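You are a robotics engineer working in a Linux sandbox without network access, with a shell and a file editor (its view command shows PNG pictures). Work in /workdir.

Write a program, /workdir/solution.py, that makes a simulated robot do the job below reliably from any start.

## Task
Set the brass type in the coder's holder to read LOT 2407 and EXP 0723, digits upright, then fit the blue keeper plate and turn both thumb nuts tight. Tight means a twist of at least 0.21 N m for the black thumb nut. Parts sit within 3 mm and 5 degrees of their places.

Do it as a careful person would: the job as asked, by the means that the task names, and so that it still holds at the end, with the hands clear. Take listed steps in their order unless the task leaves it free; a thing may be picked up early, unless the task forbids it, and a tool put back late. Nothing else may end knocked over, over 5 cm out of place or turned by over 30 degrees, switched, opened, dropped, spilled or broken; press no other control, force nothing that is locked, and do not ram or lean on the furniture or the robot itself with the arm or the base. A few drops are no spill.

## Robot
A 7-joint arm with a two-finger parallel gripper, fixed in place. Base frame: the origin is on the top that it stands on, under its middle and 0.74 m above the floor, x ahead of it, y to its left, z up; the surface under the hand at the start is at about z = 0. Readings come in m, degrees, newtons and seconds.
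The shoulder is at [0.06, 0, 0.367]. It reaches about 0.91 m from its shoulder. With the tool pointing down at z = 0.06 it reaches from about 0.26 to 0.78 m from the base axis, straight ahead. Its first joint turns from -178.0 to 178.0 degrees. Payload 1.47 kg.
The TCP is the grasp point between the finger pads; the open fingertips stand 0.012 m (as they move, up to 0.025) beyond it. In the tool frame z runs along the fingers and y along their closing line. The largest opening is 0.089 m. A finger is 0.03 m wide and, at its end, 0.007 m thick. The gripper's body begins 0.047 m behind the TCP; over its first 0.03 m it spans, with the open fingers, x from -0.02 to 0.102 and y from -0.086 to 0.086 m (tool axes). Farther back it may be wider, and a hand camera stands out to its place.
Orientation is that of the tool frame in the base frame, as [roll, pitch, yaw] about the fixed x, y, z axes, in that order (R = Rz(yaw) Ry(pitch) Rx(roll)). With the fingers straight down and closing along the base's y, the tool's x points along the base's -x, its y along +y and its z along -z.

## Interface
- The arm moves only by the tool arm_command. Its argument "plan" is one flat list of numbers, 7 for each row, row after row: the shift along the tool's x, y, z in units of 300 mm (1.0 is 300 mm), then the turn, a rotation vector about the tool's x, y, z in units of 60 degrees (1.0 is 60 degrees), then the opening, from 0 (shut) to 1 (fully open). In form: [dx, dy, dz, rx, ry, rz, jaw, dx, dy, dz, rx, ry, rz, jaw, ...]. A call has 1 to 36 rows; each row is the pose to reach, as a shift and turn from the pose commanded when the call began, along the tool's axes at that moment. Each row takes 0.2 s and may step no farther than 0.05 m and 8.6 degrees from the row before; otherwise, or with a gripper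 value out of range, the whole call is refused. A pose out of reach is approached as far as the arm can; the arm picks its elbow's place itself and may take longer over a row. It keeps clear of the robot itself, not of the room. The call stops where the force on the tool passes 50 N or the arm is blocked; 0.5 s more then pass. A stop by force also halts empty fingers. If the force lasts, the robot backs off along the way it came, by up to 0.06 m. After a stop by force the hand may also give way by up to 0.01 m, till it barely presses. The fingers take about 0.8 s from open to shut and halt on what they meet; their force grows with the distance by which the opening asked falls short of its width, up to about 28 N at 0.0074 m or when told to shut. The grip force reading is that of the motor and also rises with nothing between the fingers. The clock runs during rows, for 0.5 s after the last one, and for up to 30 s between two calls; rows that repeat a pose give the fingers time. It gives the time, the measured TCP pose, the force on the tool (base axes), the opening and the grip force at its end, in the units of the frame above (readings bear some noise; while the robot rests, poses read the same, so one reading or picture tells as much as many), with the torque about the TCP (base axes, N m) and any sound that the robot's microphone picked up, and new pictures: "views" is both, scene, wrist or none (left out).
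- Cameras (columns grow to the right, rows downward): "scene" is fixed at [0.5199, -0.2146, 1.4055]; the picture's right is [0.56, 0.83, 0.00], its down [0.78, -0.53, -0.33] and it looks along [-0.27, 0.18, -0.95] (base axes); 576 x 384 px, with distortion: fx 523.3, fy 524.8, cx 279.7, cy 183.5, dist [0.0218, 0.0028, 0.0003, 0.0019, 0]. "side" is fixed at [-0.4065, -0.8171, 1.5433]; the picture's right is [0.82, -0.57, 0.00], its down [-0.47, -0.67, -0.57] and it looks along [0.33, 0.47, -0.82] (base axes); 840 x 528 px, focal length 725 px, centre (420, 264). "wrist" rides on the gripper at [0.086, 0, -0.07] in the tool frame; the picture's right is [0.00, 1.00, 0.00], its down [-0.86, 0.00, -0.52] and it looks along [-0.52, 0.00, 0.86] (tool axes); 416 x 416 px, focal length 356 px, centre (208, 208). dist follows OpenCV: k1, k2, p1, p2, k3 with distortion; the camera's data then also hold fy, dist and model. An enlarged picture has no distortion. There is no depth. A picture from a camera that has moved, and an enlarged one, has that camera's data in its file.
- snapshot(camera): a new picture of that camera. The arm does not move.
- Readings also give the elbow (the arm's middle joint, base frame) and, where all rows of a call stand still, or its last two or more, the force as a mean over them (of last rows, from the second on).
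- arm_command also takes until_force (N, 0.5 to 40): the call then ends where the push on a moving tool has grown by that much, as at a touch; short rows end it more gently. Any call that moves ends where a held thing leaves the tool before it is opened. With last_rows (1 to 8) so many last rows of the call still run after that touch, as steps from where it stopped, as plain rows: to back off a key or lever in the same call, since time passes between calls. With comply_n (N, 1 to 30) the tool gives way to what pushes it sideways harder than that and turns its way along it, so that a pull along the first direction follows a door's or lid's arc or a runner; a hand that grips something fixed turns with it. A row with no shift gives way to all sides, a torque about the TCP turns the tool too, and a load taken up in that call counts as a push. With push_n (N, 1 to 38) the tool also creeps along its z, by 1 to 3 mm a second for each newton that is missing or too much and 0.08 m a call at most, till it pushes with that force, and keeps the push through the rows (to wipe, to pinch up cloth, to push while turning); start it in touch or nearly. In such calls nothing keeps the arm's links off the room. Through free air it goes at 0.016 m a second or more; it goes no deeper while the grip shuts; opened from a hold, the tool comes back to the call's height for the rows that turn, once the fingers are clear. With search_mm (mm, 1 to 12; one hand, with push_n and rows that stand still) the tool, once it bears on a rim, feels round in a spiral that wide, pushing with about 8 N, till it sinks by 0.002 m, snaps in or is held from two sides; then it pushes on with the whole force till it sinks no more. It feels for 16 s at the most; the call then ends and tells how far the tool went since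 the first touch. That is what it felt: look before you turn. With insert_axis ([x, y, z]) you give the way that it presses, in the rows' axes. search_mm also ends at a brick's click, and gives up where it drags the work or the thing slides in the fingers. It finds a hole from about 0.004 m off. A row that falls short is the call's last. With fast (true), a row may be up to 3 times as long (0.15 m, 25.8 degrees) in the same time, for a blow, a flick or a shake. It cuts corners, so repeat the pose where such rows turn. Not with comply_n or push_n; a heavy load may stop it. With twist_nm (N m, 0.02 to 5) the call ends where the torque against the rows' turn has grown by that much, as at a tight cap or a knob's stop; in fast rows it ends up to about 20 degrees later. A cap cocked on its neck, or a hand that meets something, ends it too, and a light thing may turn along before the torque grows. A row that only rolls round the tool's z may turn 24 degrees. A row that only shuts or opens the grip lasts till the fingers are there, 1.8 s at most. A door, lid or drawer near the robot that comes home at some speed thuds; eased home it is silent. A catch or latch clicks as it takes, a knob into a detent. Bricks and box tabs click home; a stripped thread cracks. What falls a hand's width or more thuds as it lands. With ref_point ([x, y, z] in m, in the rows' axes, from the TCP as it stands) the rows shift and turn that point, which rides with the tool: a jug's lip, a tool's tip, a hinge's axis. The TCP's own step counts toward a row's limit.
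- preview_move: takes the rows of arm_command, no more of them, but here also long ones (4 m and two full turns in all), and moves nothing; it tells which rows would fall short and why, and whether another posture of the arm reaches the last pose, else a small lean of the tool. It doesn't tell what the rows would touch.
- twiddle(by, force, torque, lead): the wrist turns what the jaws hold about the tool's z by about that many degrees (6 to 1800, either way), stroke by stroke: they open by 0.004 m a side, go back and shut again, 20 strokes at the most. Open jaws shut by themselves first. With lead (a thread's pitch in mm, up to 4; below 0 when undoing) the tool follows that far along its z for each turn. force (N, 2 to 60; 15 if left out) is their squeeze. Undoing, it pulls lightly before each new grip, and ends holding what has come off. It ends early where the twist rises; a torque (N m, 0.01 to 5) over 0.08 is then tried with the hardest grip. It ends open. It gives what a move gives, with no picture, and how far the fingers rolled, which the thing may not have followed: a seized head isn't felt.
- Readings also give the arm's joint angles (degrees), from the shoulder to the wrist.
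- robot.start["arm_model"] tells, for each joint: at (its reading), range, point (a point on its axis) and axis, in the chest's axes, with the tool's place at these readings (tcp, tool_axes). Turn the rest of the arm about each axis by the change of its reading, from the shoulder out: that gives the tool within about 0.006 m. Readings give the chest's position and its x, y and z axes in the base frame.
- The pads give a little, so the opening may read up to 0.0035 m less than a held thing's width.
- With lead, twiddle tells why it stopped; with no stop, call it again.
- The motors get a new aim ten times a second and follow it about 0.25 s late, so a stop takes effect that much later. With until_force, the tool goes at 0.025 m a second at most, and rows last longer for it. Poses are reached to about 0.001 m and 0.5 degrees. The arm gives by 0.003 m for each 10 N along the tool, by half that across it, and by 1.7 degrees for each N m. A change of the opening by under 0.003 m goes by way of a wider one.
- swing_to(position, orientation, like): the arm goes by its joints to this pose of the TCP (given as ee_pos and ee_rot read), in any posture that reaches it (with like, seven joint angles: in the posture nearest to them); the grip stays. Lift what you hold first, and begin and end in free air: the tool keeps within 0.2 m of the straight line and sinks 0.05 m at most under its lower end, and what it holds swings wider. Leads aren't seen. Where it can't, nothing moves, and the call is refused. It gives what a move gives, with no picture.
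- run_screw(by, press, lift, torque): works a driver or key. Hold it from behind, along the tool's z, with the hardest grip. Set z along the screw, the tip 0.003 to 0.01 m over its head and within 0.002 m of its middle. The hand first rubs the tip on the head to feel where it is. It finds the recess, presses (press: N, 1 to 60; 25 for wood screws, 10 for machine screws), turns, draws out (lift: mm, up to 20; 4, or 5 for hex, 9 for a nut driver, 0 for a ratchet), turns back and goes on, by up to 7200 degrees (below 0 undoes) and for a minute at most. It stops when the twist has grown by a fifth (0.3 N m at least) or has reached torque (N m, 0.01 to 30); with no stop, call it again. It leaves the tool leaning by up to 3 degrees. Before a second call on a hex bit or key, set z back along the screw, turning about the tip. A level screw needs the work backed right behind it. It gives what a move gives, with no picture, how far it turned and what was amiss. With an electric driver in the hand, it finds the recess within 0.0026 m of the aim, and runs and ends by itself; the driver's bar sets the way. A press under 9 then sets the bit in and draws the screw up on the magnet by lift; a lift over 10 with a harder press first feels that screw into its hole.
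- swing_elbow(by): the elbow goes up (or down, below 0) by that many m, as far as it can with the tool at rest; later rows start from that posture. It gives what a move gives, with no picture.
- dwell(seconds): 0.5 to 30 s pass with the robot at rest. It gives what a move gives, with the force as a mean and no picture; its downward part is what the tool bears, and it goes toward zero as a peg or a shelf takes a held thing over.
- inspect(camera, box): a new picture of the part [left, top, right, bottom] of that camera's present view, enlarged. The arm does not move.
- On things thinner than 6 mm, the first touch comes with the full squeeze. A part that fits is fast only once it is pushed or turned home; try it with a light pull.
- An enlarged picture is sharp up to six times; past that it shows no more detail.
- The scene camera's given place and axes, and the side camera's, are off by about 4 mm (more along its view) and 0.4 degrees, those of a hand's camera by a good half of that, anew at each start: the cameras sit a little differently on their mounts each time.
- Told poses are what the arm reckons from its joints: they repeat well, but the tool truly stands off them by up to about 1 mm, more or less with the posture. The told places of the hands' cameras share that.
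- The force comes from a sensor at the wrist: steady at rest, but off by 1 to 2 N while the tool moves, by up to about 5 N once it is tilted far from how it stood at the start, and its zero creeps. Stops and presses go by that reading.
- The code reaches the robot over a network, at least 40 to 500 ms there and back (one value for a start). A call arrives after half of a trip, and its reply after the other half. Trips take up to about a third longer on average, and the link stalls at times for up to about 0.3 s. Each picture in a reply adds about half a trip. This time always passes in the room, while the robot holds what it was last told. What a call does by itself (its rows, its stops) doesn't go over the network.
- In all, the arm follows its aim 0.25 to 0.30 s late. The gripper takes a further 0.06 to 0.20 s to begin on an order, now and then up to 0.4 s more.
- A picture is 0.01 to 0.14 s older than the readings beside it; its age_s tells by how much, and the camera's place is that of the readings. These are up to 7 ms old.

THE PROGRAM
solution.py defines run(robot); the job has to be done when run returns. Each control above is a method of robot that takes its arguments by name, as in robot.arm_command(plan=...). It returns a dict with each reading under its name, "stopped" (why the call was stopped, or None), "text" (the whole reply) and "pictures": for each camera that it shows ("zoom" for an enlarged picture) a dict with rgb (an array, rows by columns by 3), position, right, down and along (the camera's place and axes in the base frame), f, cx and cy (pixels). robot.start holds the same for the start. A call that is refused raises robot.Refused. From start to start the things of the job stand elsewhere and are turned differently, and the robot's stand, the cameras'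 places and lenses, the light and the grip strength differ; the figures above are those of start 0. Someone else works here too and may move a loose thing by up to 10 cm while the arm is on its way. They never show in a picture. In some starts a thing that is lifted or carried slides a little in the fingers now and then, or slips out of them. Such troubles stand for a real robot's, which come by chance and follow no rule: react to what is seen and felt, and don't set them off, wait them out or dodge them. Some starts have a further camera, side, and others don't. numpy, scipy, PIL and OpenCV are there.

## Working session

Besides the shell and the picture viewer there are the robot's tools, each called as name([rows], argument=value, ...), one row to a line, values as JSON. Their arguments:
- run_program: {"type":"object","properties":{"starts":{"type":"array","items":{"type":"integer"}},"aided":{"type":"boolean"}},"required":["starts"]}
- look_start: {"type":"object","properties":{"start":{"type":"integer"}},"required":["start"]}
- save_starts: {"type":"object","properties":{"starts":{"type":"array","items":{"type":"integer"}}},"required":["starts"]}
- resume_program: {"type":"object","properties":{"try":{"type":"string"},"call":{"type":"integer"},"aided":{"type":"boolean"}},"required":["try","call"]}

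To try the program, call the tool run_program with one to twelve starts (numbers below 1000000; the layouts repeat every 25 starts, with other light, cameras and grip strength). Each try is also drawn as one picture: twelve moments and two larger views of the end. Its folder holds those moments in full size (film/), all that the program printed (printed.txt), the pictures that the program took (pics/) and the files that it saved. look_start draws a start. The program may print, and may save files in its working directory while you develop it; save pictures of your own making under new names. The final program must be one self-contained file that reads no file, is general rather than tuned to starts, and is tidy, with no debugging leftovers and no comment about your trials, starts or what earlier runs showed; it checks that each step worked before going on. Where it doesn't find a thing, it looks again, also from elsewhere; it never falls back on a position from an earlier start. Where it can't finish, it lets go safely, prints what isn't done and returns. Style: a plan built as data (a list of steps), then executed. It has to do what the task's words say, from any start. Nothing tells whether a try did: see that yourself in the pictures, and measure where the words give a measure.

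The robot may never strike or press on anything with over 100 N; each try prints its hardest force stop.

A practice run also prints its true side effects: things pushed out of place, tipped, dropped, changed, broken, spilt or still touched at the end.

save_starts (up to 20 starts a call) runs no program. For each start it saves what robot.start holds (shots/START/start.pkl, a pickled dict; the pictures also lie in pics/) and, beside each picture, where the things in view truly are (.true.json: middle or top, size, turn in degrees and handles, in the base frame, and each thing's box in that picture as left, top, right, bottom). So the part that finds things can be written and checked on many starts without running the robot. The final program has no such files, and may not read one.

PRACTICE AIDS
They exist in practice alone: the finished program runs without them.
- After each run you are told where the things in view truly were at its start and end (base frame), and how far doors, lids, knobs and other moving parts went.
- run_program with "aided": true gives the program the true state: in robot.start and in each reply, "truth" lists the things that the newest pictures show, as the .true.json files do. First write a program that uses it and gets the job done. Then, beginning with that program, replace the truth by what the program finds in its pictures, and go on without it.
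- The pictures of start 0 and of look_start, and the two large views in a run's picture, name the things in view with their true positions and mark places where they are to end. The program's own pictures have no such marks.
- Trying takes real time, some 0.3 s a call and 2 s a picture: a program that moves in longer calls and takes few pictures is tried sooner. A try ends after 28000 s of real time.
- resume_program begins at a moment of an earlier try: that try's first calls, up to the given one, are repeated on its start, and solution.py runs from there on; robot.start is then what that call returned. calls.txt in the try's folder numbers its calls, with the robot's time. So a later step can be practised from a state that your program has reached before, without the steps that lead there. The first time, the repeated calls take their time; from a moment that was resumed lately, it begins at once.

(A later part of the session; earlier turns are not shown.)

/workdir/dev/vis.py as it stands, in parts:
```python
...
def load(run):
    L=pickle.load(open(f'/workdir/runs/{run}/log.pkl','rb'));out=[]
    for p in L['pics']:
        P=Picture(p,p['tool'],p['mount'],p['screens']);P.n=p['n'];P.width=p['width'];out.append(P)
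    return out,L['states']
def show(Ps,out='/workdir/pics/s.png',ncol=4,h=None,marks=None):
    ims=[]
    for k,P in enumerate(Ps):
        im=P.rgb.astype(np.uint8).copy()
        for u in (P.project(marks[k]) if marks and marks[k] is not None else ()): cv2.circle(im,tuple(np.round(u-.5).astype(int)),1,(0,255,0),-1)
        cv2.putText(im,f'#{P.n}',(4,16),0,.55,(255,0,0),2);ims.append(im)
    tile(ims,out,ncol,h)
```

run_program(starts=[0,1,3,5,6,8,12,13,14,16,18,19])

```text
start 0: the program ran to its end; ended at 1570 s after 925 calls; force stops 0; side effects: none; picture: runs/031_start0/film.png
truly, at the start (base frame, m): brass number zero middle [0.384, 0.064, 0.018], turned 18.0 degrees; brass number zero middle [0.428, 0.217, 0.018], turned 39.0 degrees; brass number two middle [0.387, 0.276, 0.018], turned 99.0 degrees; brass number two middle [0.398, 0.136, 0.018], turned 70.0 degrees; brass number three middle [0.298, 0.241, 0.022], turned 91.0 degrees; brass number four middle [0.371, 0.018, 0.018], turned -76.0 degrees; brass number seven middle [0.168, 0.359, 0.018], turned 137.0 degrees; brass number seven middle [0.122, 0.355, 0.018], turned 85.0 degrees; blue keeper plate middle [0.36, -0.331, 0.02], turned -76.0 degrees; black thumb nut middle [0.382, -0.034, 0.01], turned -38.0 degrees; black thumb nut middle [0.106, -0.317, 0.01], turned -41.0 degrees; leaflet middle [0.55, -0.032, 0.133], turned -90.0 degrees
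truly, at the end (base frame, m): brass number zero middle [0.299, -0.059, 0.032], turned -90.0 degrees; brass number zero middle [0.251, -0.023, 0.032], turned -90.0 degrees; brass number two middle [0.251, -0.059, 0.032], turned -90.0 degrees; brass number two middle [0.299, -0.023, 0.032], turned -90.0 degrees; brass number three middle [0.251, -0.077, 0.032], turned -90.0 degrees; brass number four middle [0.299, -0.041, 0.032], turned -90.0 degrees; brass number seven middle [0.299, -0.077, 0.032], turned -91.0 degrees; brass number seven middle [0.251, -0.041, 0.032], turned -90.0 degrees; blue keeper plate middle [0.275, -0.051, 0.05], turned -90.0 degrees; black thumb nut middle [0.275, 0.022, 0.047], turned -67.0 degrees; black thumb nut middle [0.275, -0.122, 0.047], turned 150.0 degrees; leaflet middle [0.55, -0.032, 0.133], turned -90.0 degrees; brass number five middle [0.266, 0.15, 0.022], turned -93.0 degrees; brass number six middle [0.214, 0.149, 0.022], turned -88.0 degrees; brass number one middle [0.317, 0.198, 0.022], turned -84.0 degrees; brass number eight middle [0.213, 0.195, 0.022], turned -90.0 degrees
Setback (set the 4 in place 2 of LOT): the type is not in the fingers
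Setback (set the 4 in place 2 of LOT): the type is not in the fingers
Setback (set the 4 in place 2 of LOT): the held thing slipped out of the fingers
Setback (set the 4 in place 2 of LOT): the held thing slipped out of the fingers
Setback (set the 2 in place 3 of EXP): the type is not in the fingers
Setback (fit the keeper plate): the plate is not in the fingers
Done: the holder reads LOT 2407 and EXP 0723, the plate is on and both nuts are tight.
end; real 2024 cpu 191 pics 201

start 1: the program ran to its end; ended at 1671 s after 961 calls; force stops 0; side effects: none; picture: runs/031_start1/film.png
truly, at the start (base frame, m): brass number zero middle [0.255, 0.053, 0.018], turned -46.0 degrees; brass number zero middle [0.619, -0.072, 0.018], turned 99.0 degrees; brass number two middle [0.461, 0.146, 0.018], turned 95.0 degrees; brass number two middle [0.438, 0.244, 0.018], turned 111.0 degrees; brass number three middle [0.255, -0.055, 0.018], turned -81.0 degrees; brass number four middle [0.479, -0.029, 0.022], turned -135.0 degrees; brass number seven middle [0.351, 0.096, 0.022], turned 131.0 degrees; brass number seven middle [0.447, -0.259, 0.018], turned 63.0 degrees; blue keeper plate middle [0.765, -0.407, 0.02], turned 138.0 degrees; black thumb nut middle [0.621, -0.476, 0.01], turned -163.0 degrees; black thumb nut middle [0.551, -0.487, 0.01], turned -12.0 degrees; brass number five middle [0.434, -0.038, 0.022], turned -50.0 degrees; brass number one middle [0.438, 0.031, 0.022], turned -41.0 degrees; brass number six middle [0.397, -0.075, 0.022], turned -45.0 degrees; brass number eight middle [0.365, -0.042, 0.022], turned -47.0 degrees; blue type tray middle [0.385, 0.011, 0.007], turned -45.0 degrees
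truly, at the end (base frame, m): brass number zero middle [0.548, -0.192, 0.032], turned -45.0 degrees; brass number zero middle [0.607, -0.184, 0.032], turned -45.0 degrees; brass number two middle [0.581, -0.158, 0.032], turned -45.0 degrees; brass number two middle [0.573, -0.218, 0.032], turned -45.0 degrees; brass number three middle [0.585, -0.23, 0.032], turned -45.0 degrees; brass number four middle [0.594, -0.171, 0.032], turned -45.0 degrees; brass number seven middle [0.56, -0.205, 0.032], turned -45.0 degrees; brass number seven middle [0.619, -0.197, 0.032], turned -45.0 degrees; blue keeper plate middle [0.584, -0.194, 0.05], turned -45.0 degrees; black thumb nut middle [0.532, -0.143, 0.047], turned 71.0 degrees; black thumb nut middle [0.634, -0.245, 0.047], turned 105.0 degrees; leaflet middle [0.751, 0.031, 0.133], turned -48.0 degrees; brass number five middle [0.434, -0.038, 0.022], turned -50.0 degrees; brass number six middle [0.397, -0.075, 0.022], turned -45.0 degrees; brass number eight middle [0.365, -0.042, 0.022], turned -46.0 degrees; brass number one middle [0.438, 0.031, 0.022], turned -41.0 degrees
Setback (set the 2 in place 1 of LOT): the type is not in the fingers
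Setback (set the 2 in place 1 of LOT): the type is not in the fingers
Setback (set the 2 in place 1 of LOT): the type is not in the fingers
Setback (fit the keeper plate): the plate is not in the fingers
Setback (tighten the left thumb nut): the held thing slipped out of the fingers
Setback (tighten the left thumb nut): the nut is not in the fingers
Setback (tighten the left thumb nut): the nut is not in the fingers
Done: the holder reads LOT 2407 and EXP 0723, the plate is on and both nuts are tight.
end; real 2210 cpu 302 pics 237

start 3: the program ran to its end; ended at 1898 s after 984 calls; force stops 0; side effects: none; picture: runs/031_start3/film.png
truly, at the start (base frame, m): brass number zero middle [0.42, -0.168, 0.018], turned 158.0 degrees; brass number zero middle [0.111, 0.238, 0.018], turned 113.0 degrees; brass number two middle [0.418, 0.177, 0.018], turned 12.0 degrees; brass number two middle [0.169, 0.023, 0.018], turned -108.0 degrees; brass number three middle [0.356, 0.204, 0.022], turned -54.0 degrees; brass number four middle [0.31, 0.301, 0.018], turned 144.0 degrees; brass number seven middle [0.424, -0.019, 0.018], turned 178.0 degrees; brass number seven middle [0.156, -0.044, 0.018], turned -33.0 degrees; blue keeper plate middle [0.483, -0.453, 0.02], turned -173.0 degrees; black thumb nut middle [0.18, -0.445, 0.01], turned 30.0 degrees; black thumb nut middle [0.116, -0.298, 0.01], turned -149.0 degrees; leaflet middle [0.562, -0.134, 0.133], turned -88.0 degrees
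truly, at the end (base frame, m): brass number zero middle [0.299, -0.159, 0.032], turned -90.0 degrees; brass number zero middle [0.251, -0.123, 0.032], turned -90.0 degrees; brass number two middle [0.251, -0.159, 0.032], turned -90.0 degrees; brass number two middle [0.299, -0.123, 0.032], turned -90.0 degrees; brass number three middle [0.251, -0.177, 0.032], turned -90.0 degrees; brass number four middle [0.299, -0.141, 0.032], turned -90.0 degrees; brass number seven middle [0.299, -0.177, 0.032], turned -90.0 degrees; brass number seven middle [0.251, -0.141, 0.032], turned -90.0 degrees; blue keeper plate middle [0.275, -0.15, 0.05], turned -90.0 degrees; black thumb nut middle [0.275, -0.222, 0.047], turned -163.0 degrees; black thumb nut middle [0.275, -0.078, 0.047], turned -153.0 degrees; leaflet middle [0.562, -0.134, 0.133], turned -88.0 degrees; brass number six middle [0.267, 0.081, 0.022], turned -87.0 degrees; brass number five middle [0.319, 0.083, 0.022], turned -92.0 degrees; brass number eight middle [0.265, 0.127, 0.022], turned -89.0 degrees; brass number one middle [0.368, 0.132, 0.022], turned -83.0 degrees
Setback (make room to take the 7 in place 4 of LOT): the type is not quite where it was
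Setback (make room to take the 7 in place 4 of LOT): the type is not quite where it was
Setback (make room to take the 7 in place 4 of LOT): the type is not quite where it was
Setback (set the 0 in place 3 of LOT): the type is not in the fingers
Setback (set the 0 in place 3 of LOT): the type is not in the fingers
Setback (set the 0 in place 3 of LOT): the type is not in the fingers
Setback (fit the keeper plate): the plate is not in the fingers
Setback (tighten the right thumb nut): the nut is not in the fingers
Setback (tighten the right thumb nut): the held thing slipped out of the fingers
Done: the holder reads LOT 2407 and EXP 0723, the plate is on and both nuts are tight.
end; real 2225 cpu 243 pics 224

start 5: the program ran to its end; ended at 1775 s after 1007 calls; force stops 0; side effects: none; picture: runs/031_start5/film.png
truly, at the start (base frame, m): brass number zero middle [0.737, -0.337, 0.018], turned 45.0 degrees; brass number zero middle [0.441, -0.324, 0.022], turned 105.0 degrees; brass number two middle [0.67, -0.146, 0.018], turned 16.0 degrees; brass number two middle [0.498, -0.421, 0.018], turned 73.0 degrees; brass number three middle [0.547, -0.428, 0.018], turned 97.0 degrees; brass number four middle [0.262, -0.408, 0.018], turned -107.0 degrees; brass number seven middle [0.597, -0.13, 0.018], turned 37.0 degrees; brass number seven middle [0.354, -0.386, 0.018], turned -118.0 degrees; blue keeper plate middle [-0.001, -0.318, 0.02], turned -42.0 degrees; black thumb nut middle [0.202, -0.019, 0.01], turned 52.0 degrees; black thumb nut middle [0.127, -0.194, 0.01], turned 69.0 degrees; leaflet middle [0.233, -0.56, 0.133], turned 180.0 degrees; brass number five middle [0.462, -0.269, 0.022], turned 177.0 degrees; brass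 number six middle [0.46, -0.217, 0.022], turned -178.0 degrees; brass number one middle [0.51, -0.319, 0.022], turned -174.0 degrees; brass number eight middle [0.506, -0.215, 0.022], turned -180.0 degrees
truly, at the end (base frame, m): brass number zero middle [0.277, -0.251, 0.032], turned -180.0 degrees; brass number zero middle [0.241, -0.299, 0.032], turned -180.0 degrees; brass number two middle [0.241, -0.251, 0.032], turned 180.0 degrees; brass number two middle [0.277, -0.299, 0.032], turned 180.0 degrees; brass number three middle [0.223, -0.251, 0.032], turned 180.0 degrees; brass number four middle [0.259, -0.299, 0.032], turned -180.0 degrees; brass number seven middle [0.223, -0.299, 0.032], turned 179.0 degrees; brass number seven middle [0.259, -0.251, 0.032], turned 180.0 degrees; blue keeper plate middle [0.249, -0.275, 0.05], turned 0.0 degrees; black thumb nut middle [0.178, -0.275, 0.047], turned -169.0 degrees; black thumb nut middle [0.322, -0.275, 0.047], turned -142.0 degrees; leaflet middle [0.233, -0.56, 0.133], turned 180.0 degrees; brass number five middle [0.462, -0.269, 0.022], turned 177.0 degrees; brass number six middle [0.46, -0.217, 0.022], turned -178.0 degrees; brass number eight middle [0.506, -0.215, 0.022], turned -180.0 degrees; brass number one middle [0.51, -0.319, 0.022], turned -174.0 degrees
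Setback (set the 7 in place 4 of LOT): the type is not in the fingers
Setback (set the 3 in place 4 of EXP): the type is not in the fingers
Setback (set the 3 in place 4 of EXP): the type is not in the fingers
Setback (fit the keeper plate): the plate is not in the fingers
Setback (tighten the right thumb nut): the nut is not in the fingers
Setback (tighten the right thumb nut): the nut is not in the fingers
Done: the holder reads LOT 2407 and EXP 0723, the plate is on and both nuts are tight.
end; real 2179 cpu 253 pics 234

start 6: the program ran to its end; ended at 1570 s after 1084 calls; force stops 0; side effects: none; picture: runs/031_start6/film.png
truly, at the start (base frame, m): brass number zero middle [0.224, 0.713, 0.018], turned 22.0 degrees; brass number zero middle [0.405, 0.6, 0.018], turned -117.0 degrees; brass number two middle [0.378, 0.201, 0.018], turned 69.0 degrees; brass number two middle [0.092, 0.582, 0.018], turned -92.0 degrees; brass number three middle [0.135, 0.316, 0.018], turned 60.0 degrees; brass number four middle [0.368, 0.266, 0.018], turned 157.0 degrees; brass number seven middle [0.422, 0.307, 0.018], turned -92.0 degrees; brass number seven middle [0.417, 0.381, 0.018], turned 29.0 degrees; blue keeper plate middle [0.312, -0.082, 0.02], turned 152.0 degrees; black thumb nut middle [0.35, 0.073, 0.01], turned 60.0 degrees; black thumb nut middle [0.214, 0.032, 0.01], turned 69.0 degrees; brass number six middle [0.228, 0.466, 0.022], turned -90.0 degrees; brass number five middle [0.28, 0.466, 0.022], turned -95.0 degrees; brass number eight middle [0.228, 0.512, 0.022], turned -92.0 degrees; brass number one middle [0.332, 0.512, 0.022], turned -86.0 degrees; blue type tray middle [0.28, 0.535, 0.007], turned -90.0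 degrees
truly, at the end (base frame, m): brass number zero middle [0.251, 0.277, 0.032], turned -90.0 degrees; brass number zero middle [0.299, 0.241, 0.032], turned -90.0 degrees; brass number two middle [0.299, 0.277, 0.032], turned -89.0 degrees; brass number two middle [0.251, 0.241, 0.032], turned -90.0 degrees; brass number three middle [0.251, 0.223, 0.032], turned -90.0 degrees; brass number four middle [0.299, 0.259, 0.032], turned -90.0 degrees; brass number seven middle [0.299, 0.223, 0.032], turned -90.0 degrees; brass number seven middle [0.251, 0.259, 0.032], turned -90.0 degrees; blue keeper plate middle [0.274, 0.25, 0.05], turned -90.0 degrees; black thumb nut middle [0.275, 0.322, 0.047], turned 172.0 degrees; black thumb nut middle [0.326, 0.029, 0.01], turned -179.0 degrees
Setback (set the 2 in place 1 of LOT): the type is not in the fingers
Setback (set the 2 in place 1 of LOT): the type is not in the fingers
Setback (set the 4 in place 2 of LOT): the type is not in the fingers
Setback (set the 4 in place 2 of LOT): the held thing slipped out of the fingers
Setback (tighten the right thumb nut): something is in the way of the right thumb nut
Setback (tighten the right thumb nut): the nut is not in the fingers
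Setback (tighten the right thumb nut): the nut is not in the fingers
Setback (tighten the right thumb nut): no loose nut  was found
Setback (tighten the right thumb nut): no loose nut  was found
Setback (tighten the right thumb nut): no loose nut  was found
Setback (tighten the right thumb nut): no loose nut  was found
Setback (tighten the right thumb nut): no loose nut  was found
Not done: tighten the right thumb nut; take the hand clear
end; real 2068 cpu 275 pics 388

start 8: the program ran to its end; ended at 1956 s after 1368 calls; force stops 0; side effects: none; picture: runs/031_start8/film.png
truly, at the start (base frame, m): brass number zero middle [0.214, 0.279, 0.018], turned 104.0 degrees; brass number zero middle [0.196, -0.061, 0.018], turned 110.0 degrees; brass number two middle [0.38, -0.172, 0.018], turned -128.0 degrees; brass number two middle [0.405, 0.192, 0.018], turned 119.0 degrees; brass number three middle [0.306, 0.001, 0.018], turned 101.0 degrees; brass number four middle [0.215, 0.185, 0.022], turned -56.0 degrees; brass number seven middle [0.486, 0.179, 0.018], turned -131.0 degrees; brass number seven middle [0.404, -0.075, 0.018], turned -20.0 degrees; blue keeper plate middle [0.298, -0.497, 0.02], turned 112.0 degrees; black thumb nut middle [0.368, -0.283, 0.01], turned 146.0 degrees; black thumb nut middle [0.167, -0.471, 0.01], turned 23.0 degrees
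truly, at the end (base frame, m): brass number zero middle [0.251, -0.123, 0.032], turned -90.0 degrees; brass number zero middle [0.299, -0.159, 0.032], turned -90.0 degrees; brass number two middle [0.299, -0.123, 0.032], turned -90.0 degrees; brass number two middle [0.251, -0.159, 0.032], turned -90.0 degrees; brass number three middle [0.251, -0.177, 0.032], turned -90.0 degrees; brass number four middle [0.299, -0.141, 0.032], turned -90.0 degrees; brass number seven middle [0.251, -0.141, 0.032], turned -90.0 degrees; brass number seven middle [0.299, -0.177, 0.032], turned -90.0 degrees; blue keeper plate middle [0.298, -0.497, 0.02], turned 112.0 degrees; black thumb nut middle [0.368, -0.283, 0.01], turned 146.0 degrees; black thumb nut middle [0.167, -0.471, 0.01], turned 23.0 degrees; blue type tray middle [0.28, 0.135, 0.007], turned -90.0 degrees; brass number one middle [0.332, 0.112, 0.022], turned -86.0 degrees; brass number eight middle [0.228, 0.112, 0.022], turned -92.0 degrees; brass number five middle [0.28, 0.066, 0.022], turned -95.0 degrees; brass number six middle [0.228, 0.066, 0.022], turned -90.0 degrees
Setback (set the 0 in place 1 of EXP): the type is not in the fingers
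Setback (set the 0 in place 1 of EXP): the type is not in the fingers
Setback (set the 3 in place 4 of EXP): the type is not in the fingers
Setback (fit the keeper plate): the plate is out of the hand's reach
Setback (fit the keeper plate): the plate is out of the hand's reach
Setback (fit the keeper plate): the plate is out of the hand's reach
Setback (fit the keeper plate): the plate is out of the hand's reach
Setback (fit the keeper plate): the plate is out of the hand's reach
Setback (fit the keeper plate): the plate is out of the hand's reach
Setback (fit the keeper plate): the plate could not be taken
Setback (fit the keeper plate): the plate could not be taken
Not done: fit the keeper plate; tighten the left thumb nut; tighten the right thumb nut; take the hand clear
end; real 2583 cpu 418 pics 719

start 12: the program ran to its end; ended at 1913 s after 1117 calls; force stops 0; side effects: none; picture: runs/031_start12/film.png
truly, at the start (base frame, m): brass number zero middle [0.521, 0.022, 0.018], turned -98.0 degrees; brass number zero middle [0.653, -0.128, 0.018], turned -168.0 degrees; brass number two middle [0.493, 0.267, 0.018], turned -116.0 degrees; brass number two middle [0.345, 0.254, 0.018], turned 6.0 degrees; brass number three middle [0.191, 0.224, 0.018], turned -7.0 degrees; brass number four middle [0.465, 0.117, 0.018], turned 37.0 degrees; brass number seven middle [0.338, -0.08, 0.018], turned 0.0 degrees; brass number seven middle [0.479, 0.054, 0.018], turned -178.0 degrees; blue keeper plate middle [0.735, -0.231, 0.02], turned -29.0 degrees; black thumb nut middle [0.595, -0.363, 0.01], turned 14.0 degrees; black thumb nut middle [0.621, -0.461, 0.01], turned -107.0 degrees; leaflet middle [0.712, 0.069, 0.133], turned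 -45.0 degrees; brass number five middle [0.363, 0.033, 0.022], turned -50.0 degrees; brass number six middle [0.327, -0.004, 0.022], turned -45.0 degrees; brass number one middle [0.368, 0.102, 0.022], turned -41.0 degrees; brass number eight middle [0.294, 0.028, 0.022], turned -47.0 degrees
truly, at the end (base frame, m): brass number zero middle [0.477, -0.122, 0.032], turned -45.0 degrees; brass number zero middle [0.536, -0.113, 0.032], turned -45.0 degrees; brass number two middle [0.502, -0.147, 0.032], turned -45.0 degrees; brass number two middle [0.51, -0.088, 0.032], turned -45.0 degrees; brass number three middle [0.515, -0.16, 0.032], turned -45.0 degrees; brass number four middle [0.523, -0.1, 0.032], turned -45.0 degrees; brass number seven middle [0.549, -0.126, 0.032], turned -45.0 degrees; brass number seven middle [0.489, -0.134, 0.032], turned -45.0 degrees; blue keeper plate middle [0.513, -0.125, 0.05], turned 135.0 degrees; black thumb nut middle [0.462, -0.073, 0.047], turned -80.0 degrees; black thumb nut middle [0.564, -0.175, 0.047], turned -168.0 degrees; leaflet middle [0.712, 0.069, 0.133], turned -45.0 degrees; brass number five middle [0.363, 0.033, 0.022], turned -50.0 degrees; brass number six middle [0.327, -0.004, 0.022], turned -45.0 degrees; brass number eight middle [0.294, 0.028, 0.022], turned -47.0 degrees; brass number one middle [0.368, 0.102, 0.022], turned -41.0 degrees
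Setback (set the 2 in place 1 of LOT): the type is not in the fingers
Setback (set the 4 in place 2 of LOT): the type is not in the fingers
Setback (set the 0 in place 1 of EXP): the type is not in the fingers
Setback (set the 0 in place 1 of EXP): the held thing slipped out of the fingers
Setback (fit the keeper plate): the plate is not in the fingers
Setback (fit the keeper plate): the held thing slipped out of the fingers
Setback (tighten the left thumb nut): the nut is not in the fingers
Setback (tighten the left thumb nut): the held thing slipped out of the fingers
Setback (tighten the left thumb nut): the nut is not in the fingers
Setback (tighten the right thumb nut): the held thing slipped out of the fingers
Done: the holder reads LOT 2407 and EXP 0723, the plate is on and both nuts are tight.
end; real 2543 cpu 382 pics 279

start 13: the program ran to its end; ended at 1405 s after 848 calls; force stops 0; side effects: none; picture: runs/031_start13/film.png
truly, at the start (base frame, m): brass number zero middle [0.369, 0.54, 0.018], turned -102.0 degrees; brass number zero middle [0.144, 0.462, 0.022], turned 151.0 degrees; brass number two middle [0.238, 0.575, 0.018], turned 67.0 degrees; brass number two middle [0.335, 0.347, 0.018], turned 56.0 degrees; brass number three middle [0.445, 0.598, 0.018], turned 17.0 degrees; brass number four middle [0.244, 0.383, 0.022], turned -105.0 degrees; brass number seven middle [0.12, 0.519, 0.018], turned -104.0 degrees; brass number seven middle [0.378, 0.105, 0.018], turned -132.0 degrees; blue keeper plate middle [0.339, -0.104, 0.02], turned 129.0 degrees; black thumb nut middle [0.358, 0.043, 0.01], turned -147.0 degrees; black thumb nut middle [0.197, -0.16, 0.01], turned 155.0 degrees; brass number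 eight middle [0.135, 0.358, 0.022], turned -60.0 degrees; blue type tray middle [0.167, 0.406, 0.007], turned -58.0 degrees; brass number six middle [0.159, 0.319, 0.022], turned -58.0 degrees; brass number one middle [0.223, 0.414, 0.022], turned -54.0 degrees; brass number five middle [0.203, 0.347, 0.022], turned -63.0 degrees
truly, at the end (base frame, m): brass number zero middle [0.251, 0.177, 0.032], turned -90.0 degrees; brass number zero middle [0.299, 0.141, 0.032], turned -90.0 degrees; brass number two middle [0.299, 0.177, 0.032], turned -90.0 degrees; brass number two middle [0.251, 0.141, 0.032], turned -90.0 degrees; brass number three middle [0.251, 0.123, 0.032], turned -90.0 degrees; brass number four middle [0.299, 0.159, 0.032], turned -90.0 degrees; brass number seven middle [0.251, 0.159, 0.032], turned -90.0 degrees; brass number seven middle [0.299, 0.123, 0.032], turned -90.0 degrees; blue keeper plate middle [0.276, 0.15, 0.05], turned -90.0 degrees; black thumb nut middle [0.275, 0.222, 0.047], turned -78.0 degrees; black thumb nut middle [0.275, 0.078, 0.047], turned 145.0 degrees; leaflet middle [0.547, 0.09, 0.133], turned -89.0 degrees; brass number six middle [0.159, 0.319, 0.022], turned -58.0 degrees; brass number five middle [0.203, 0.347, 0.022], turned -63.0 degrees; brass number eight middle [0.135, 0.358, 0.022], turned -60.0 degrees; brass number one middle [0.223, 0.414, 0.022], turned -54.0 degrees
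Setback (set the 2 in place 1 of LOT): the held thing slipped out of the fingers
Setback (set the 4 in place 2 of LOT): the type is not in the fingers
Setback (set the 4 in place 2 of LOT): the type is not in the fingers
Setback (set the 4 in place 2 of LOT): the type is not in the fingers
Setback (fit the keeper plate): the plate is not in the fingers
Done: the holder reads LOT 2407 and EXP 0723, the plate is on and both nuts are tight.
end; real 1786 cpu 180 pics 206

start 14: the program ran to its end; ended at 3086 s after 1508 calls; force stops 0; side effects: none; picture: runs/031_start14/film.png
truly, at the start (base frame, m): brass number zero middle [0.241, 0.335, 0.018], turned -150.0 degrees; brass number zero middle [0.339, 0.223, 0.018], turned -48.0 degrees; brass number two middle [0.477, 0.093, 0.018], turned -156.0 degrees; brass number two middle [0.155, 0.448, 0.018], turned 108.0 degrees; brass number three middle [0.376, 0.192, 0.018], turned 30.0 degrees; brass number four middle [0.352, 0.163, 0.018], turned -48.0 degrees; brass number seven middle [0.257, 0.19, 0.018], turned -1.0 degrees; brass number seven middle [0.237, 0.42, 0.018], turned -172.0 degrees; blue keeper plate middle [0.627, -0.176, 0.02], turned -131.0 degrees; black thumb nut middle [0.522, -0.044, 0.01], turned 99.0 degrees; black thumb nut middle [0.368, -0.117, 0.01], turned -20.0 degrees; leaflet middle [0.532, 0.25, 0.133], turned -43.0 degrees; brass number five middle [0.187, 0.209, 0.022], turned -50.0 degrees; brass number six middle [0.15, 0.173, 0.022], turned -45.0 degrees; brass number one middle [0.191, 0.279, 0.022], turned -41.0 degrees
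truly, at the end (base frame, m): brass number zero middle [0.3, 0.055, 0.032], turned -45.0 degrees; brass number zero middle [0.36, 0.064, 0.032], turned -45.0 degrees; brass number two middle [0.334, 0.089, 0.032], turned -45.0 degrees; brass number two middle [0.325, 0.03, 0.032], turned -45.0 degrees; brass number three middle [0.338, 0.017, 0.032], turned -45.0 degrees; brass number four middle [0.347, 0.076, 0.032], turned -44.0 degrees; brass number seven middle [0.372, 0.051, 0.032], turned -45.0 degrees; brass number seven middle [0.313, 0.043, 0.032], turned -45.0 degrees; blue keeper plate middle [0.336, 0.054, 0.05], turned -45.0 degrees; black thumb nut middle [0.387, 0.002, 0.047], turned -67.0 degrees; black thumb nut middle [0.285, 0.104, 0.047], turned 23.0 degrees; leaflet middle [0.532, 0.25, 0.133], turned -43.0 degrees; brass number five middle [0.187, 0.209, 0.022], turned -50.0 degrees; brass number six middle [0.15, 0.173, 0.022], turned -45.0 degrees; brass number eight middle [0.117, 0.205, 0.022], turned -47.0 degrees; brass number one middle [0.191, 0.279, 0.022], turned -41.0 degrees
Setback (set the 4 in place 2 of LOT): the type is not in the fingers
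Setback (set the 4 in place 2 of LOT): the type is not in the fingers
Setback (set the 4 in place 2 of LOT): the held thing slipped out of the fingers
Setback (set the 4 in place 2 of LOT): the type is not in the fingers
Setback (set the 4 in place 2 of LOT): the held thing slipped out of the fingers
Setback (set the 0 in place 3 of LOT): the type is not in the fingers
Setback (set the 0 in place 3 of LOT): the held thing slipped out of the fingers
Setback (set the 0 in place 3 of LOT): the type could not be taken
Setback (set the 0 in place 1 of EXP): the held thing slipped out of the fingers
Setback (set the 0 in place 1 of EXP): the held thing slipped out of the fingers
Setback (fit the keeper plate): the plate is not in the fingers
Setback (tighten the left thumb nut): the nut is not in the fingers
Setback (tighten the left thumb nut): the nut is not in the fingers
Done: the holder reads LOT 2407 and EXP 0723, the plate is on and both nuts are tight.
end; real 3537 cpu 571 pics 463

start 16: the program ran to its end; ended at 1229 s after 1282 calls; force stops 0; side effects: none; picture: runs/031_start16/film.png
truly, at the start (base frame, m): brass number zero middle [0.22, 0.135, 0.01], turned -125.0 degrees; brass number zero middle [0.195, 0.182, 0.018], turned 28.0 degrees; brass number two middle [0.647, -0.14, 0.018], turned -52.0 degrees; brass number two middle [0.4, 0.006, 0.022], turned -13.0 degrees; brass number three middle [0.435, 0.143, 0.018], turned -39.0 degrees; brass number four middle [0.529, -0.015, 0.018], turned 50.0 degrees; brass number seven middle [0.325, 0.24, 0.018], turned 16.0 degrees; brass number seven middle [0.488, -0.035, 0.018], turned -30.0 degrees; blue keeper plate middle [0.734, -0.418, 0.02], turned -32.0 degrees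; black thumb nut middle [0.454, -0.309, 0.01], turned 169.0 degrees; black thumb nut middle [0.382, -0.331, 0.01], turned 32.0 degrees; brass number six middle [0.327, -0.075, 0.022], turned -45.0 degrees; brass number five middle [0.363, -0.038, 0.022], turned -50.0 degrees; brass number eight middle [0.294, -0.042, 0.022], turned -47.0 degrees; brass number one middle [0.368, 0.031, 0.022], turned -41.0 degrees; blue type tray middle [0.315, 0.011, 0.007], turned -45.0 degrees
truly, at the end (base frame, m): brass number zero middle [0.195, 0.182, 0.018], turned 28.0 degrees; brass number two middle [0.67, -0.184, 0.007], turned 105.0 degrees; brass number two middle [0.415, 0.021, 0.019], turned -48.0 degrees; brass number three middle [0.435, 0.143, 0.018], turned -39.0 degrees; brass number four middle [0.529, -0.015, 0.018], turned 50.0 degrees; brass number seven middle [0.488, -0.035, 0.018], turned -30.0 degrees; blue keeper plate middle [0.734, -0.418, 0.02], turned -32.0 degrees; black thumb nut middle [0.454, -0.309, 0.01], turned 169.0 degrees; black thumb nut middle [0.382, -0.331, 0.01], turned 32.0 degrees; brass number one middle [0.368, 0.031, 0.022], turned -41.0 degrees; brass number five middle [0.363, -0.038, 0.022], turned -50.0 degrees; blue type tray middle [0.315, 0.011, 0.007], turned -45.0 degrees; brass number six middle [0.327, -0.075, 0.022], turned -45.0 degrees; brass number eight middle [0.294, -0.042, 0.022], turned -47.0 degrees; leaflet middle [0.679, 0.043, 0.133], turned -48.0 degrees
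Setback (set the 2 in place 1 of LOT): the type is not in the fingers
Setback (set the 2 in place 1 of LOT): the type is not in the fingers
Setback (set the 2 in place 1 of LOT): the type could not be taken
Setback (set the 2 in place 1 of LOT): the type could not be taken
Setback (set the 2 in place 1 of LOT): the type could not be taken
Setback (set the 2 in place 1 of LOT): the type could not be taken
Setback (set the 2 in place 1 of LOT): the type could not be taken
Setback (set the 2 in place 1 of LOT): the type could not be taken
Not done: set the 2 in place 1 of LOT; set the 4 in place 2 of LOT; set the 0 in place 3 of LOT; set the 7 in place 4 of LOT; set the 0 in place 1 of EXP; set the 7 in place 2 of EXP; set the 2 in place 3 of EXP; set the 3 in place 4 of EXP; read the text over; fit the keeper plate; tighten the left thumb nut; tighten the right thumb nut; take the hand clear
end; real 1956 cpu 308 pics 794

start 18: the program ran to its end; ended at 2115 s after 1136 calls; force stops 0; side effects: none; picture: runs/031_start18/film.png
truly, at the start (base frame, m): brass number zero middle [0.365, 0.091, 0.018], turned -77.0 degrees; brass number zero middle [0.433, 0.167, 0.018], turned -104.0 degrees; brass number two middle [0.434, 0.081, 0.018], turned 172.0 degrees; brass number two middle [0.346, 0.239, 0.018], turned -77.0 degrees; brass number three middle [0.34, 0.01, 0.018], turned 27.0 degrees; brass number four middle [0.16, 0.247, 0.018], turned -75.0 degrees; brass number seven middle [0.341, -0.102, 0.018], turned 21.0 degrees; brass number seven middle [0.387, 0.135, 0.018], turned -167.0 degrees; blue keeper plate middle [0.019, -0.324, 0.02], turned 164.0 degrees; black thumb nut middle [0.282, -0.35, 0.011], turned 162.0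 degrees; black thumb nut middle [0.093, -0.445, 0.01], turned -14.0 degrees; leaflet middle [0.491, -0.174, 0.133], turned -94.0 degrees
truly, at the end (base frame, m): brass number zero middle [0.201, -0.173, 0.032], turned -90.0 degrees; brass number zero middle [0.249, -0.209, 0.032], turned -90.0 degrees; brass number two middle [0.201, -0.209, 0.032], turned -89.0 degrees; brass number two middle [0.249, -0.173, 0.032], turned -90.0 degrees; brass number three middle [0.201, -0.227, 0.032], turned -91.0 degrees; brass number four middle [0.249, -0.191, 0.032], turned -90.0 degrees; brass number seven middle [0.249, -0.227, 0.032], turned -90.0 degrees; brass number seven middle [0.201, -0.191, 0.032], turned -90.0 degrees; blue keeper plate middle [0.226, -0.2, 0.05], turned -90.0 degrees; black thumb nut middle [0.225, -0.272, 0.047], turned 53.0 degrees; black thumb nut middle [0.225, -0.128, 0.047], turned -1.0 degrees; leaflet middle [0.491, -0.174, 0.133], turned -94.0 degrees; brass number five middle [0.23, 0.016, 0.022], turned -95.0 degrees; brass number six middle [0.178, 0.016, 0.022], turned -90.0 degrees; brass number eight middle [0.178, 0.062, 0.022], turned -92.0 degrees; brass number one middle [0.282, 0.062, 0.022], turned -86.0 degrees
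Setback (set the 2 in place 1 of LOT): the type is not in the fingers
Setback (set the 4 in place 2 of LOT): the type is not in the fingers
Setback (set the 4 in place 2 of LOT): the type is not in the fingers
Setback (set the 0 in place 3 of LOT): the type is not in the fingers
Setback (set the 0 in place 3 of LOT): the type is not in the fingers
Setback (set the 0 in place 1 of EXP): the held thing slipped out of the fingers
Setback (fit the keeper plate): the plate is not in the fingers
Setback (tighten the left thumb nut): the nut is not in the fingers
Setback (tighten the left thumb nut): the nut is not in the fingers
Setback (tighten the right thumb nut): the held thing slipped out of the fingers
Done: the holder reads LOT 2407 and EXP 0723, the plate is on and both nuts are tight.
end; real 2520 cpu 303 pics 278

start 19: the program ran to its end; ended at 1532 s after 855 calls; force stops 0; side effects: none; picture: runs/031_start19/film.png
truly, at the start (base frame, m): brass number zero middle [0.25, 0.34, 0.018], turned 87.0 degrees; brass number zero middle [0.23, 0.077, 0.018], turned -107.0 degrees; brass number two middle [0.412, 0.146, 0.018], turned 121.0 degrees; brass number two middle [0.328, 0.106, 0.022], turned 130.0 degrees; brass number three middle [0.386, -0.03, 0.018], turned 148.0 degrees; brass number four middle [0.238, 0.245, 0.022], turned -137.0 degrees; brass number seven middle [0.3, 0.063, 0.018], turned -143.0 degrees; brass number seven middle [0.391, 0.044, 0.018], turned -152.0 degrees; blue keeper plate middle [0.378, -0.41, 0.02], turned 76.0 degrees; black thumb nut middle [0.399, -0.139, 0.01], turned 38.0 degrees; black thumb nut middle [0.136, -0.363, 0.01], turned -27.0 degrees; leaflet middle [0.568, -0.085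, 0.133], turned -91.0 degrees
truly, at the end (base frame, m): brass number zero middle [0.251, -0.073, 0.032], turned -90.0 degrees; brass number zero middle [0.299, -0.109, 0.032], turned -90.0 degrees; brass number two middle [0.251, -0.109, 0.032], turned -90.0 degrees; brass number two middle [0.299, -0.073, 0.032], turned -90.0 degrees; brass number three middle [0.251, -0.127, 0.032], turned -90.0 degrees; brass number four middle [0.299, -0.091, 0.032], turned -90.0 degrees; brass number seven middle [0.251, -0.091, 0.032], turned -90.0 degrees; brass number seven middle [0.299, -0.127, 0.032], turned -90.0 degrees; blue keeper plate middle [0.275, -0.101, 0.05], turned -90.0 degrees; black thumb nut middle [0.275, -0.172, 0.047], turned 61.0 degrees; black thumb nut middle [0.275, -0.028, 0.047], turned -175.0 degrees; leaflet middle [0.569, -0.085, 0.133], turned -91.0 degrees; brass number five middle [0.271, 0.124, 0.022], turned -98.0 degrees; brass number six middle [0.219, 0.126, 0.022], turned -93.0 degrees; brass number one middle [0.325, 0.167, 0.022], turned -89.0 degrees; brass number eight middle [0.221, 0.172, 0.022], turned -95.0 degrees
Setback (set the 7 in place 4 of LOT): the type is not in the fingers
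Setback (set the 7 in place 2 of EXP): the type is not in the fingers
Setback (set the 7 in place 2 of EXP): the type is not in the fingers
Setback (fit the keeper plate): the plate is not in the fingers
Setback (tighten the left thumb nut): the nut is not in the fingers
Setback (tighten the left thumb nut): the nut is not in the fingers
Done: the holder reads LOT 2407 and EXP 0723, the plate is on and both nuts are tight.
end; real 1860 cpu 183 pics 211
```

```bash
cd /workdir; f(){ grep -v "stroke\|swing off" runs/031_start$1/trace.txt | cut -c1-190; }; f 6 | awk '/== tighten the right/{p=1} p' | head -32; echo; f 8 | awk '/== read/{p=1} p' | sed -n '1p;10,26p'; grep things runs/031_start8/trace.txt | cut -c1-400; echo; f 16 | awk '/== set the 2/{p=1} p' | head -40
```

```text
1067s #673 == tighten the right thumb nut
1072s #679 study nut [288.1 129.2  49. ] [] pic 185
1072s #679 review [274.3 249.    1. ] []
1072s #679 >> Setback (tighten the right thumb nut): something is in the way of the right thumb nut
1084s #686 confirm nut None None [ 0.7  0.8 -0.1] r[ 0.  0. -0.]
1097s #696 took nut None True (170, 'aside', 'awk', np.int64(0)) w 0.0296 q5 -150
1097s #697 RAISED swing_to was refused: it found no way there; nothing moved swing_to [  11.   10.  -26.  159. -150.  -22.   16.] [220.1  23.5 100.4] y120.1 l170.1 [ 13.   8. -16. 156. -68. 
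1099s #699 RAISED swing_to was refused: it found no way there; nothing moved swing_to [  12.    9.  -21.  157. -110.  -10.  -25.] [345.6  50.6  98.5] y127.6 l167.4 [ 13.   8. -16. 156. -68. 
1114s #714 review [375.1  55.7  18. ] [('n', None, 0)]
1122s #719 confirm nut None None [0.6 0.2 0.2] r[-0. -0.  0.]
1133s #728 took nut None True (180, '', 'awk', np.int64(0)) w 0.03 q5 -1
1137s #731 DROPPED nut None [375.7  56.3 113.1]
1137s #731 >> Setback (tighten the right thumb nut): the nut is not in the fingers
1163s #745 study nut [370.3  50.3  18. ] [('n', None, array([370.8,  50.4,  14.4]), [-1.0, 0.0, 0.0])] pic 205
1163s #745 review [362.1  59.3  18. ] [('n', None, 90)]
1187s #749 confirm nut None None [ 0.  -0.1  0.7] r[ 0.  0. -0.]
1194s #754 took nut None True (130, 'aside', 'awk', np.int64(0)) w 0.0293 q5 24
1208s #767 review [375.1  55.7  18. ] [('n', None, 0)]
1215s #771 confirm nut None None [-0.   0.6  0.2] r[ 0. -0.  0.]
1224s #778 took nut None True (180, '', 'awk', np.int64(0)) w 0.0296 q5 0
1227s #781 DROPPED nut None [375.4  57.6 112.9]
1227s #781 >> Setback (tighten the right thumb nut): the nut is not in the fingers
1231s #787 review [368.6  54.1  18. ] []
1238s #791 review [368.6  54.1  18. ] []
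1243s #795 review [368.6  54.1  18. ] []
1249s #800 review [368.6  54.1  18. ] []
1302s #850 >> Setback (tighten the right thumb nut): no loose nut  was found
1340s #875 study nut [327.7  27.3  18. ] [] pic 269
1378s #913 >> Setback (tighten the right thumb nut): no loose nut  was found
1407s #926 study nut [327.1  27.6  18. ] [] pic 297
1452s #973 >> Setback (tighten the right thumb nut): no loose nut  was found
1487s #996 study nut [326.3  27.8  18. ] [] pic 336

834s #507 == read the text over
838s #517 == fit the keeper plate
876s #532 study type [225.7 111.6  54. ] [('t?', None, array([232.1, 107.1,  54. ]), [0.0, 0.0, 1.0])] pic 186
876s #532 review [222.  156.5  43. ] [('p', None, 0), ('t', '1', 0), ('t', '5', 0), ('t', '6', 0), ('t?', None, 0)]
876s #532 >> Setback (fit the keeper plate): the plate is out of the hand's reach
917s #545 study type [226.8 111.2  54. ] [('t?', None, array([232.1, 107.2,  54. ]), [0.0, 0.0, 1.0])] pic 194
917s #545 review [222.  156.5  43. ] [('p', None, 0), ('t', '1', 0), ('t', '5', 0), ('t', '6', 0), ('t?', None, 0)]
917s #545 >> Setback (fit the keeper plate): the plate is out of the hand's reach
957s #558 study type [228.3 111.4  54. ] [('t?', None, array([231.1, 107.1,  54. ]), [0.0, 0.0, 1.0])] pic 202
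957s #558 review [222.  156.5  43. ] [('p', None, 0), ('t', '1', 0), ('t', '5', 0), ('t', '6', 0), ('t?', None, 0)]
957s #558 >> Setback (fit the keeper plate): the plate is out of the hand's reach
995s #571 study type [225.7 111.2  54. ] [('t?', None, array([231.1, 106.8,  54. ]), [0.0, 0.0, 1.0])] pic 210
995s #571 review [222.  156.5  43. ] [('p', None, 0), ('t', '1', 0), ('t', '5', 0), ('t', '6', 0), ('t?', None, 0)]
995s #571 >> Setback (fit the keeper plate): the plate is out of the hand's reach
1033s #584 study type [227.  111.8  54. ] [('t?', None, array([230.7, 107.4,  54. ]), [0.0, 0.0, 1.0])] pic 218
1033s #584 review [222.  156.5  43. ] [('p', None, 0), ('t', '1', 0), ('t', '5', 0), ('t', '6', 0), ('t?', None, 0)]
1033s #584 >> Setback (fit the keeper plate): the plate is out of the hand's reach
1064s #594 study type [226.5 111.1  54. ] [] pic 225
77s #61 things h [ 275 -150]; w [ 813 -149]; l [ 546 -200]; t [282 136]; p [ 299 -498]; t0 [198 -61]; t3 [307   1]; t2 [ 380 -172]; t7 [405 -75]; n [ 368 -284]; t6 [228  65]; t5 [280  65]; t8 [228 112]; t4 [215 185]; t2 [405 193]; t0 [214 279]; n [ 167 -472]; t1 [332 112]; t7 [486 180] pics 35

185s #126 == set the 2 in place 1 of LOT
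196s #133 confirm type 2 2 [0.2 0.5 0. ] r[0.  0.  0.2]
206s #139 took type 2 True (180, '', 'awk', np.int64(0)) w 0.0139 q5 1
209s #142 DROPPED type 2 [ 652.2 -146.2  126.1]
209s #142 >> Setback (set the 2 in place 1 of LOT): the type is not in the fingers
230s #157 study type [ 669.7 -183.8   18. ] [('t', None, array([ 670. , -183.8,    7. ]), [-1.0, 0.0, 0.0])] pic 61
230s #157 review [ 650.5 -147.    18. ] [('t', None, 90)]
242s #162 confirm type 2 2 [0.  0.9 0. ] r[0. 0. 0.]
252s #170 took type 2 True (180, '', 'awk', np.int64(0)) w 0.0139 q5 -1
258s #173 DROPPED type 2 [407.9   5.6 129.1]
258s #173 >> Setback (set the 2 in place 1 of LOT): the type is not in the fingers
284s #191 study type [415.9  18.9  22. ] [('t', '2', array([419.1,  22.6,  21. ]), [0.0, 0.0, 1.0])] pic 74
284s #191 review [416.5   8.9  18. ] [('t', '6', 0), ('t', '8', 0), ('t', '3', 0), ('t', '4', 0), ('t', '7', 0), ('t', '5', 0), ('t', '1', 0), ('t', '2', 0)]
288s #194 confirm type 2 GONE
288s #194 took type 2 False (180, '', 'awk', np.int64(0)) w 0.0264 q5 2
297s #206 study type [401.8  23.   22. ] [('t', '2', array([421.8,  25.3,  21. ]), [0.0, 0.0, 1.0])] pic 84
297s #206 review [419.1  22.6  18. ] [('t', '6', 0), ('t', '8', 0), ('t', '3', 0), ('t', '4', 0), ('t', '7', 0), ('t', '5', 0), ('t', '1', 0), ('t', '2', 0)]
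301s #209 confirm type 2 GONE
301s #209 took type 2 False (180, '', 'awk', np.int64(0)) w 0.0273 q5 0
310s #221 study type [404.   24.5  22. ] [('t', '2', array([421.9,  25.2,  21. ]), [0.0, 0.0, 1.0])] pic 94
310s #221 review [421.8  25.3  18. ] [('t', '6', 0), ('t', '8', 0), ('t', '3', 0), ('t', '4', 0), ('t', '7', 0), ('t', '5', 0), ('t', '1', 0), ('t', '2', 0)]
314s #224 confirm type 2 GONE
314s #224 took type 2 False (180, '', 'awk', np.int64(0)) w 0.0267 q5 0
337s #241 study type [404.6  24.9  22. ] [('t', '2', array([418.2,  23.2,  21. ]), [0.0, 0.0, 1.0])] pic 106
337s #241 review [421.9  25.2  18. ] [('t', '6', 0), ('t', '8', 0), ('t', '3', 0), ('t', '4', 0), ('t', '7', 0), ('t', '5', 0), ('t', '1', 0), ('t', '2', 0)]
341s #244 confirm type 2 GONE
341s #244 took type 2 False (180, '', 'awk', np.int64(0)) w 0.0267 q5 0
350s #256 study type [402.4  23.   22. ] [('t', '2', array([421.7,  25.1,  21. ]), [0.0, 0.0, 1.0])] pic 116
350s #256 review [418.2  23.2  18. ] [('t', '6', 0), ('t', '8', 0), ('t', '3', 0), ('t', '4', 0), ('t', '7', 0), ('t', '5', 0), ('t', '1', 0), ('t', '2', 0)]
353s #259 confirm type 2 GONE
353s #259 took type 2 False (180, '', 'awk', np.int64(0)) w 0.0273 q5 0
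362s #271 study type [404.2  24.5  22. ] [('t', '2', array([421.8,  25.5,  21. ]), [0.0, 0.0, 1.0])] pic 126
362s #271 review [421.7  25.1  18. ] [('t', '6', 0), ('t', '8', 0), ('t', '3', 0), ('t', '4', 0), ('t', '7', 0), ('t', '5', 0), ('t', '1', 0), ('t', '2', 0)]
366s #274 confirm type 2 GONE
366s #274 took type 2 False (180, '', 'awk', np.int64(0)) w 0.0273 q5 0
388s #291 study type [404.4  25.5  22. ] [('t', '2', array([418.5,  23.3,  21. ]), [0.0, 0.0, 1.0])] pic 138
388s #291 review [421.8  25.5  18. ] [('t', '6', 0), ('t', '8', 0), ('t', '3', 0), ('t', '4', 0), ('t', '7', 0), ('t', '5', 0), ('t', '1', 0), ('t', '2', 0)]
393s #294 confirm type 2 GONE
393s #294 took type 2 False (180, '', 'awk', np.int64(0)) w 0.0264 q5 1
402s #305 study type [403.2  25.1  22. ] [('t', '2', array([421.8,  25.4,  21. ]), [0.0, 0.0, 1.0])] pic 147
```

```bash
cd /workdir; cat > dev/s2.py <<'E'
"s2.py RUN:i,i,a-b ... -> pics/s.png"
exec(open('/workdir/dev/vis.py').read())
L=[]
for a in sys.argv[1:]:
    run,ids=a.split(':');P,S=load(run)
    for x in ids.split(','):
        L+=[p for p in P if p.n==int(x[1:])] if x[0]=='n' else (P[int(x.split('-')[0]):int(x.split('-')[1])+1] if '-' in x else [P[int(x)]])
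show(L,ncol=min(5,len(L)),h=260)
E
python3 -W ignore dev/s2.py 031_start6:n784,n785,n787,n790,269 031_start8:n517,n518,n519,n520,n521,186 031_start16:72,73,74,n194
```

```text
(no output)
```

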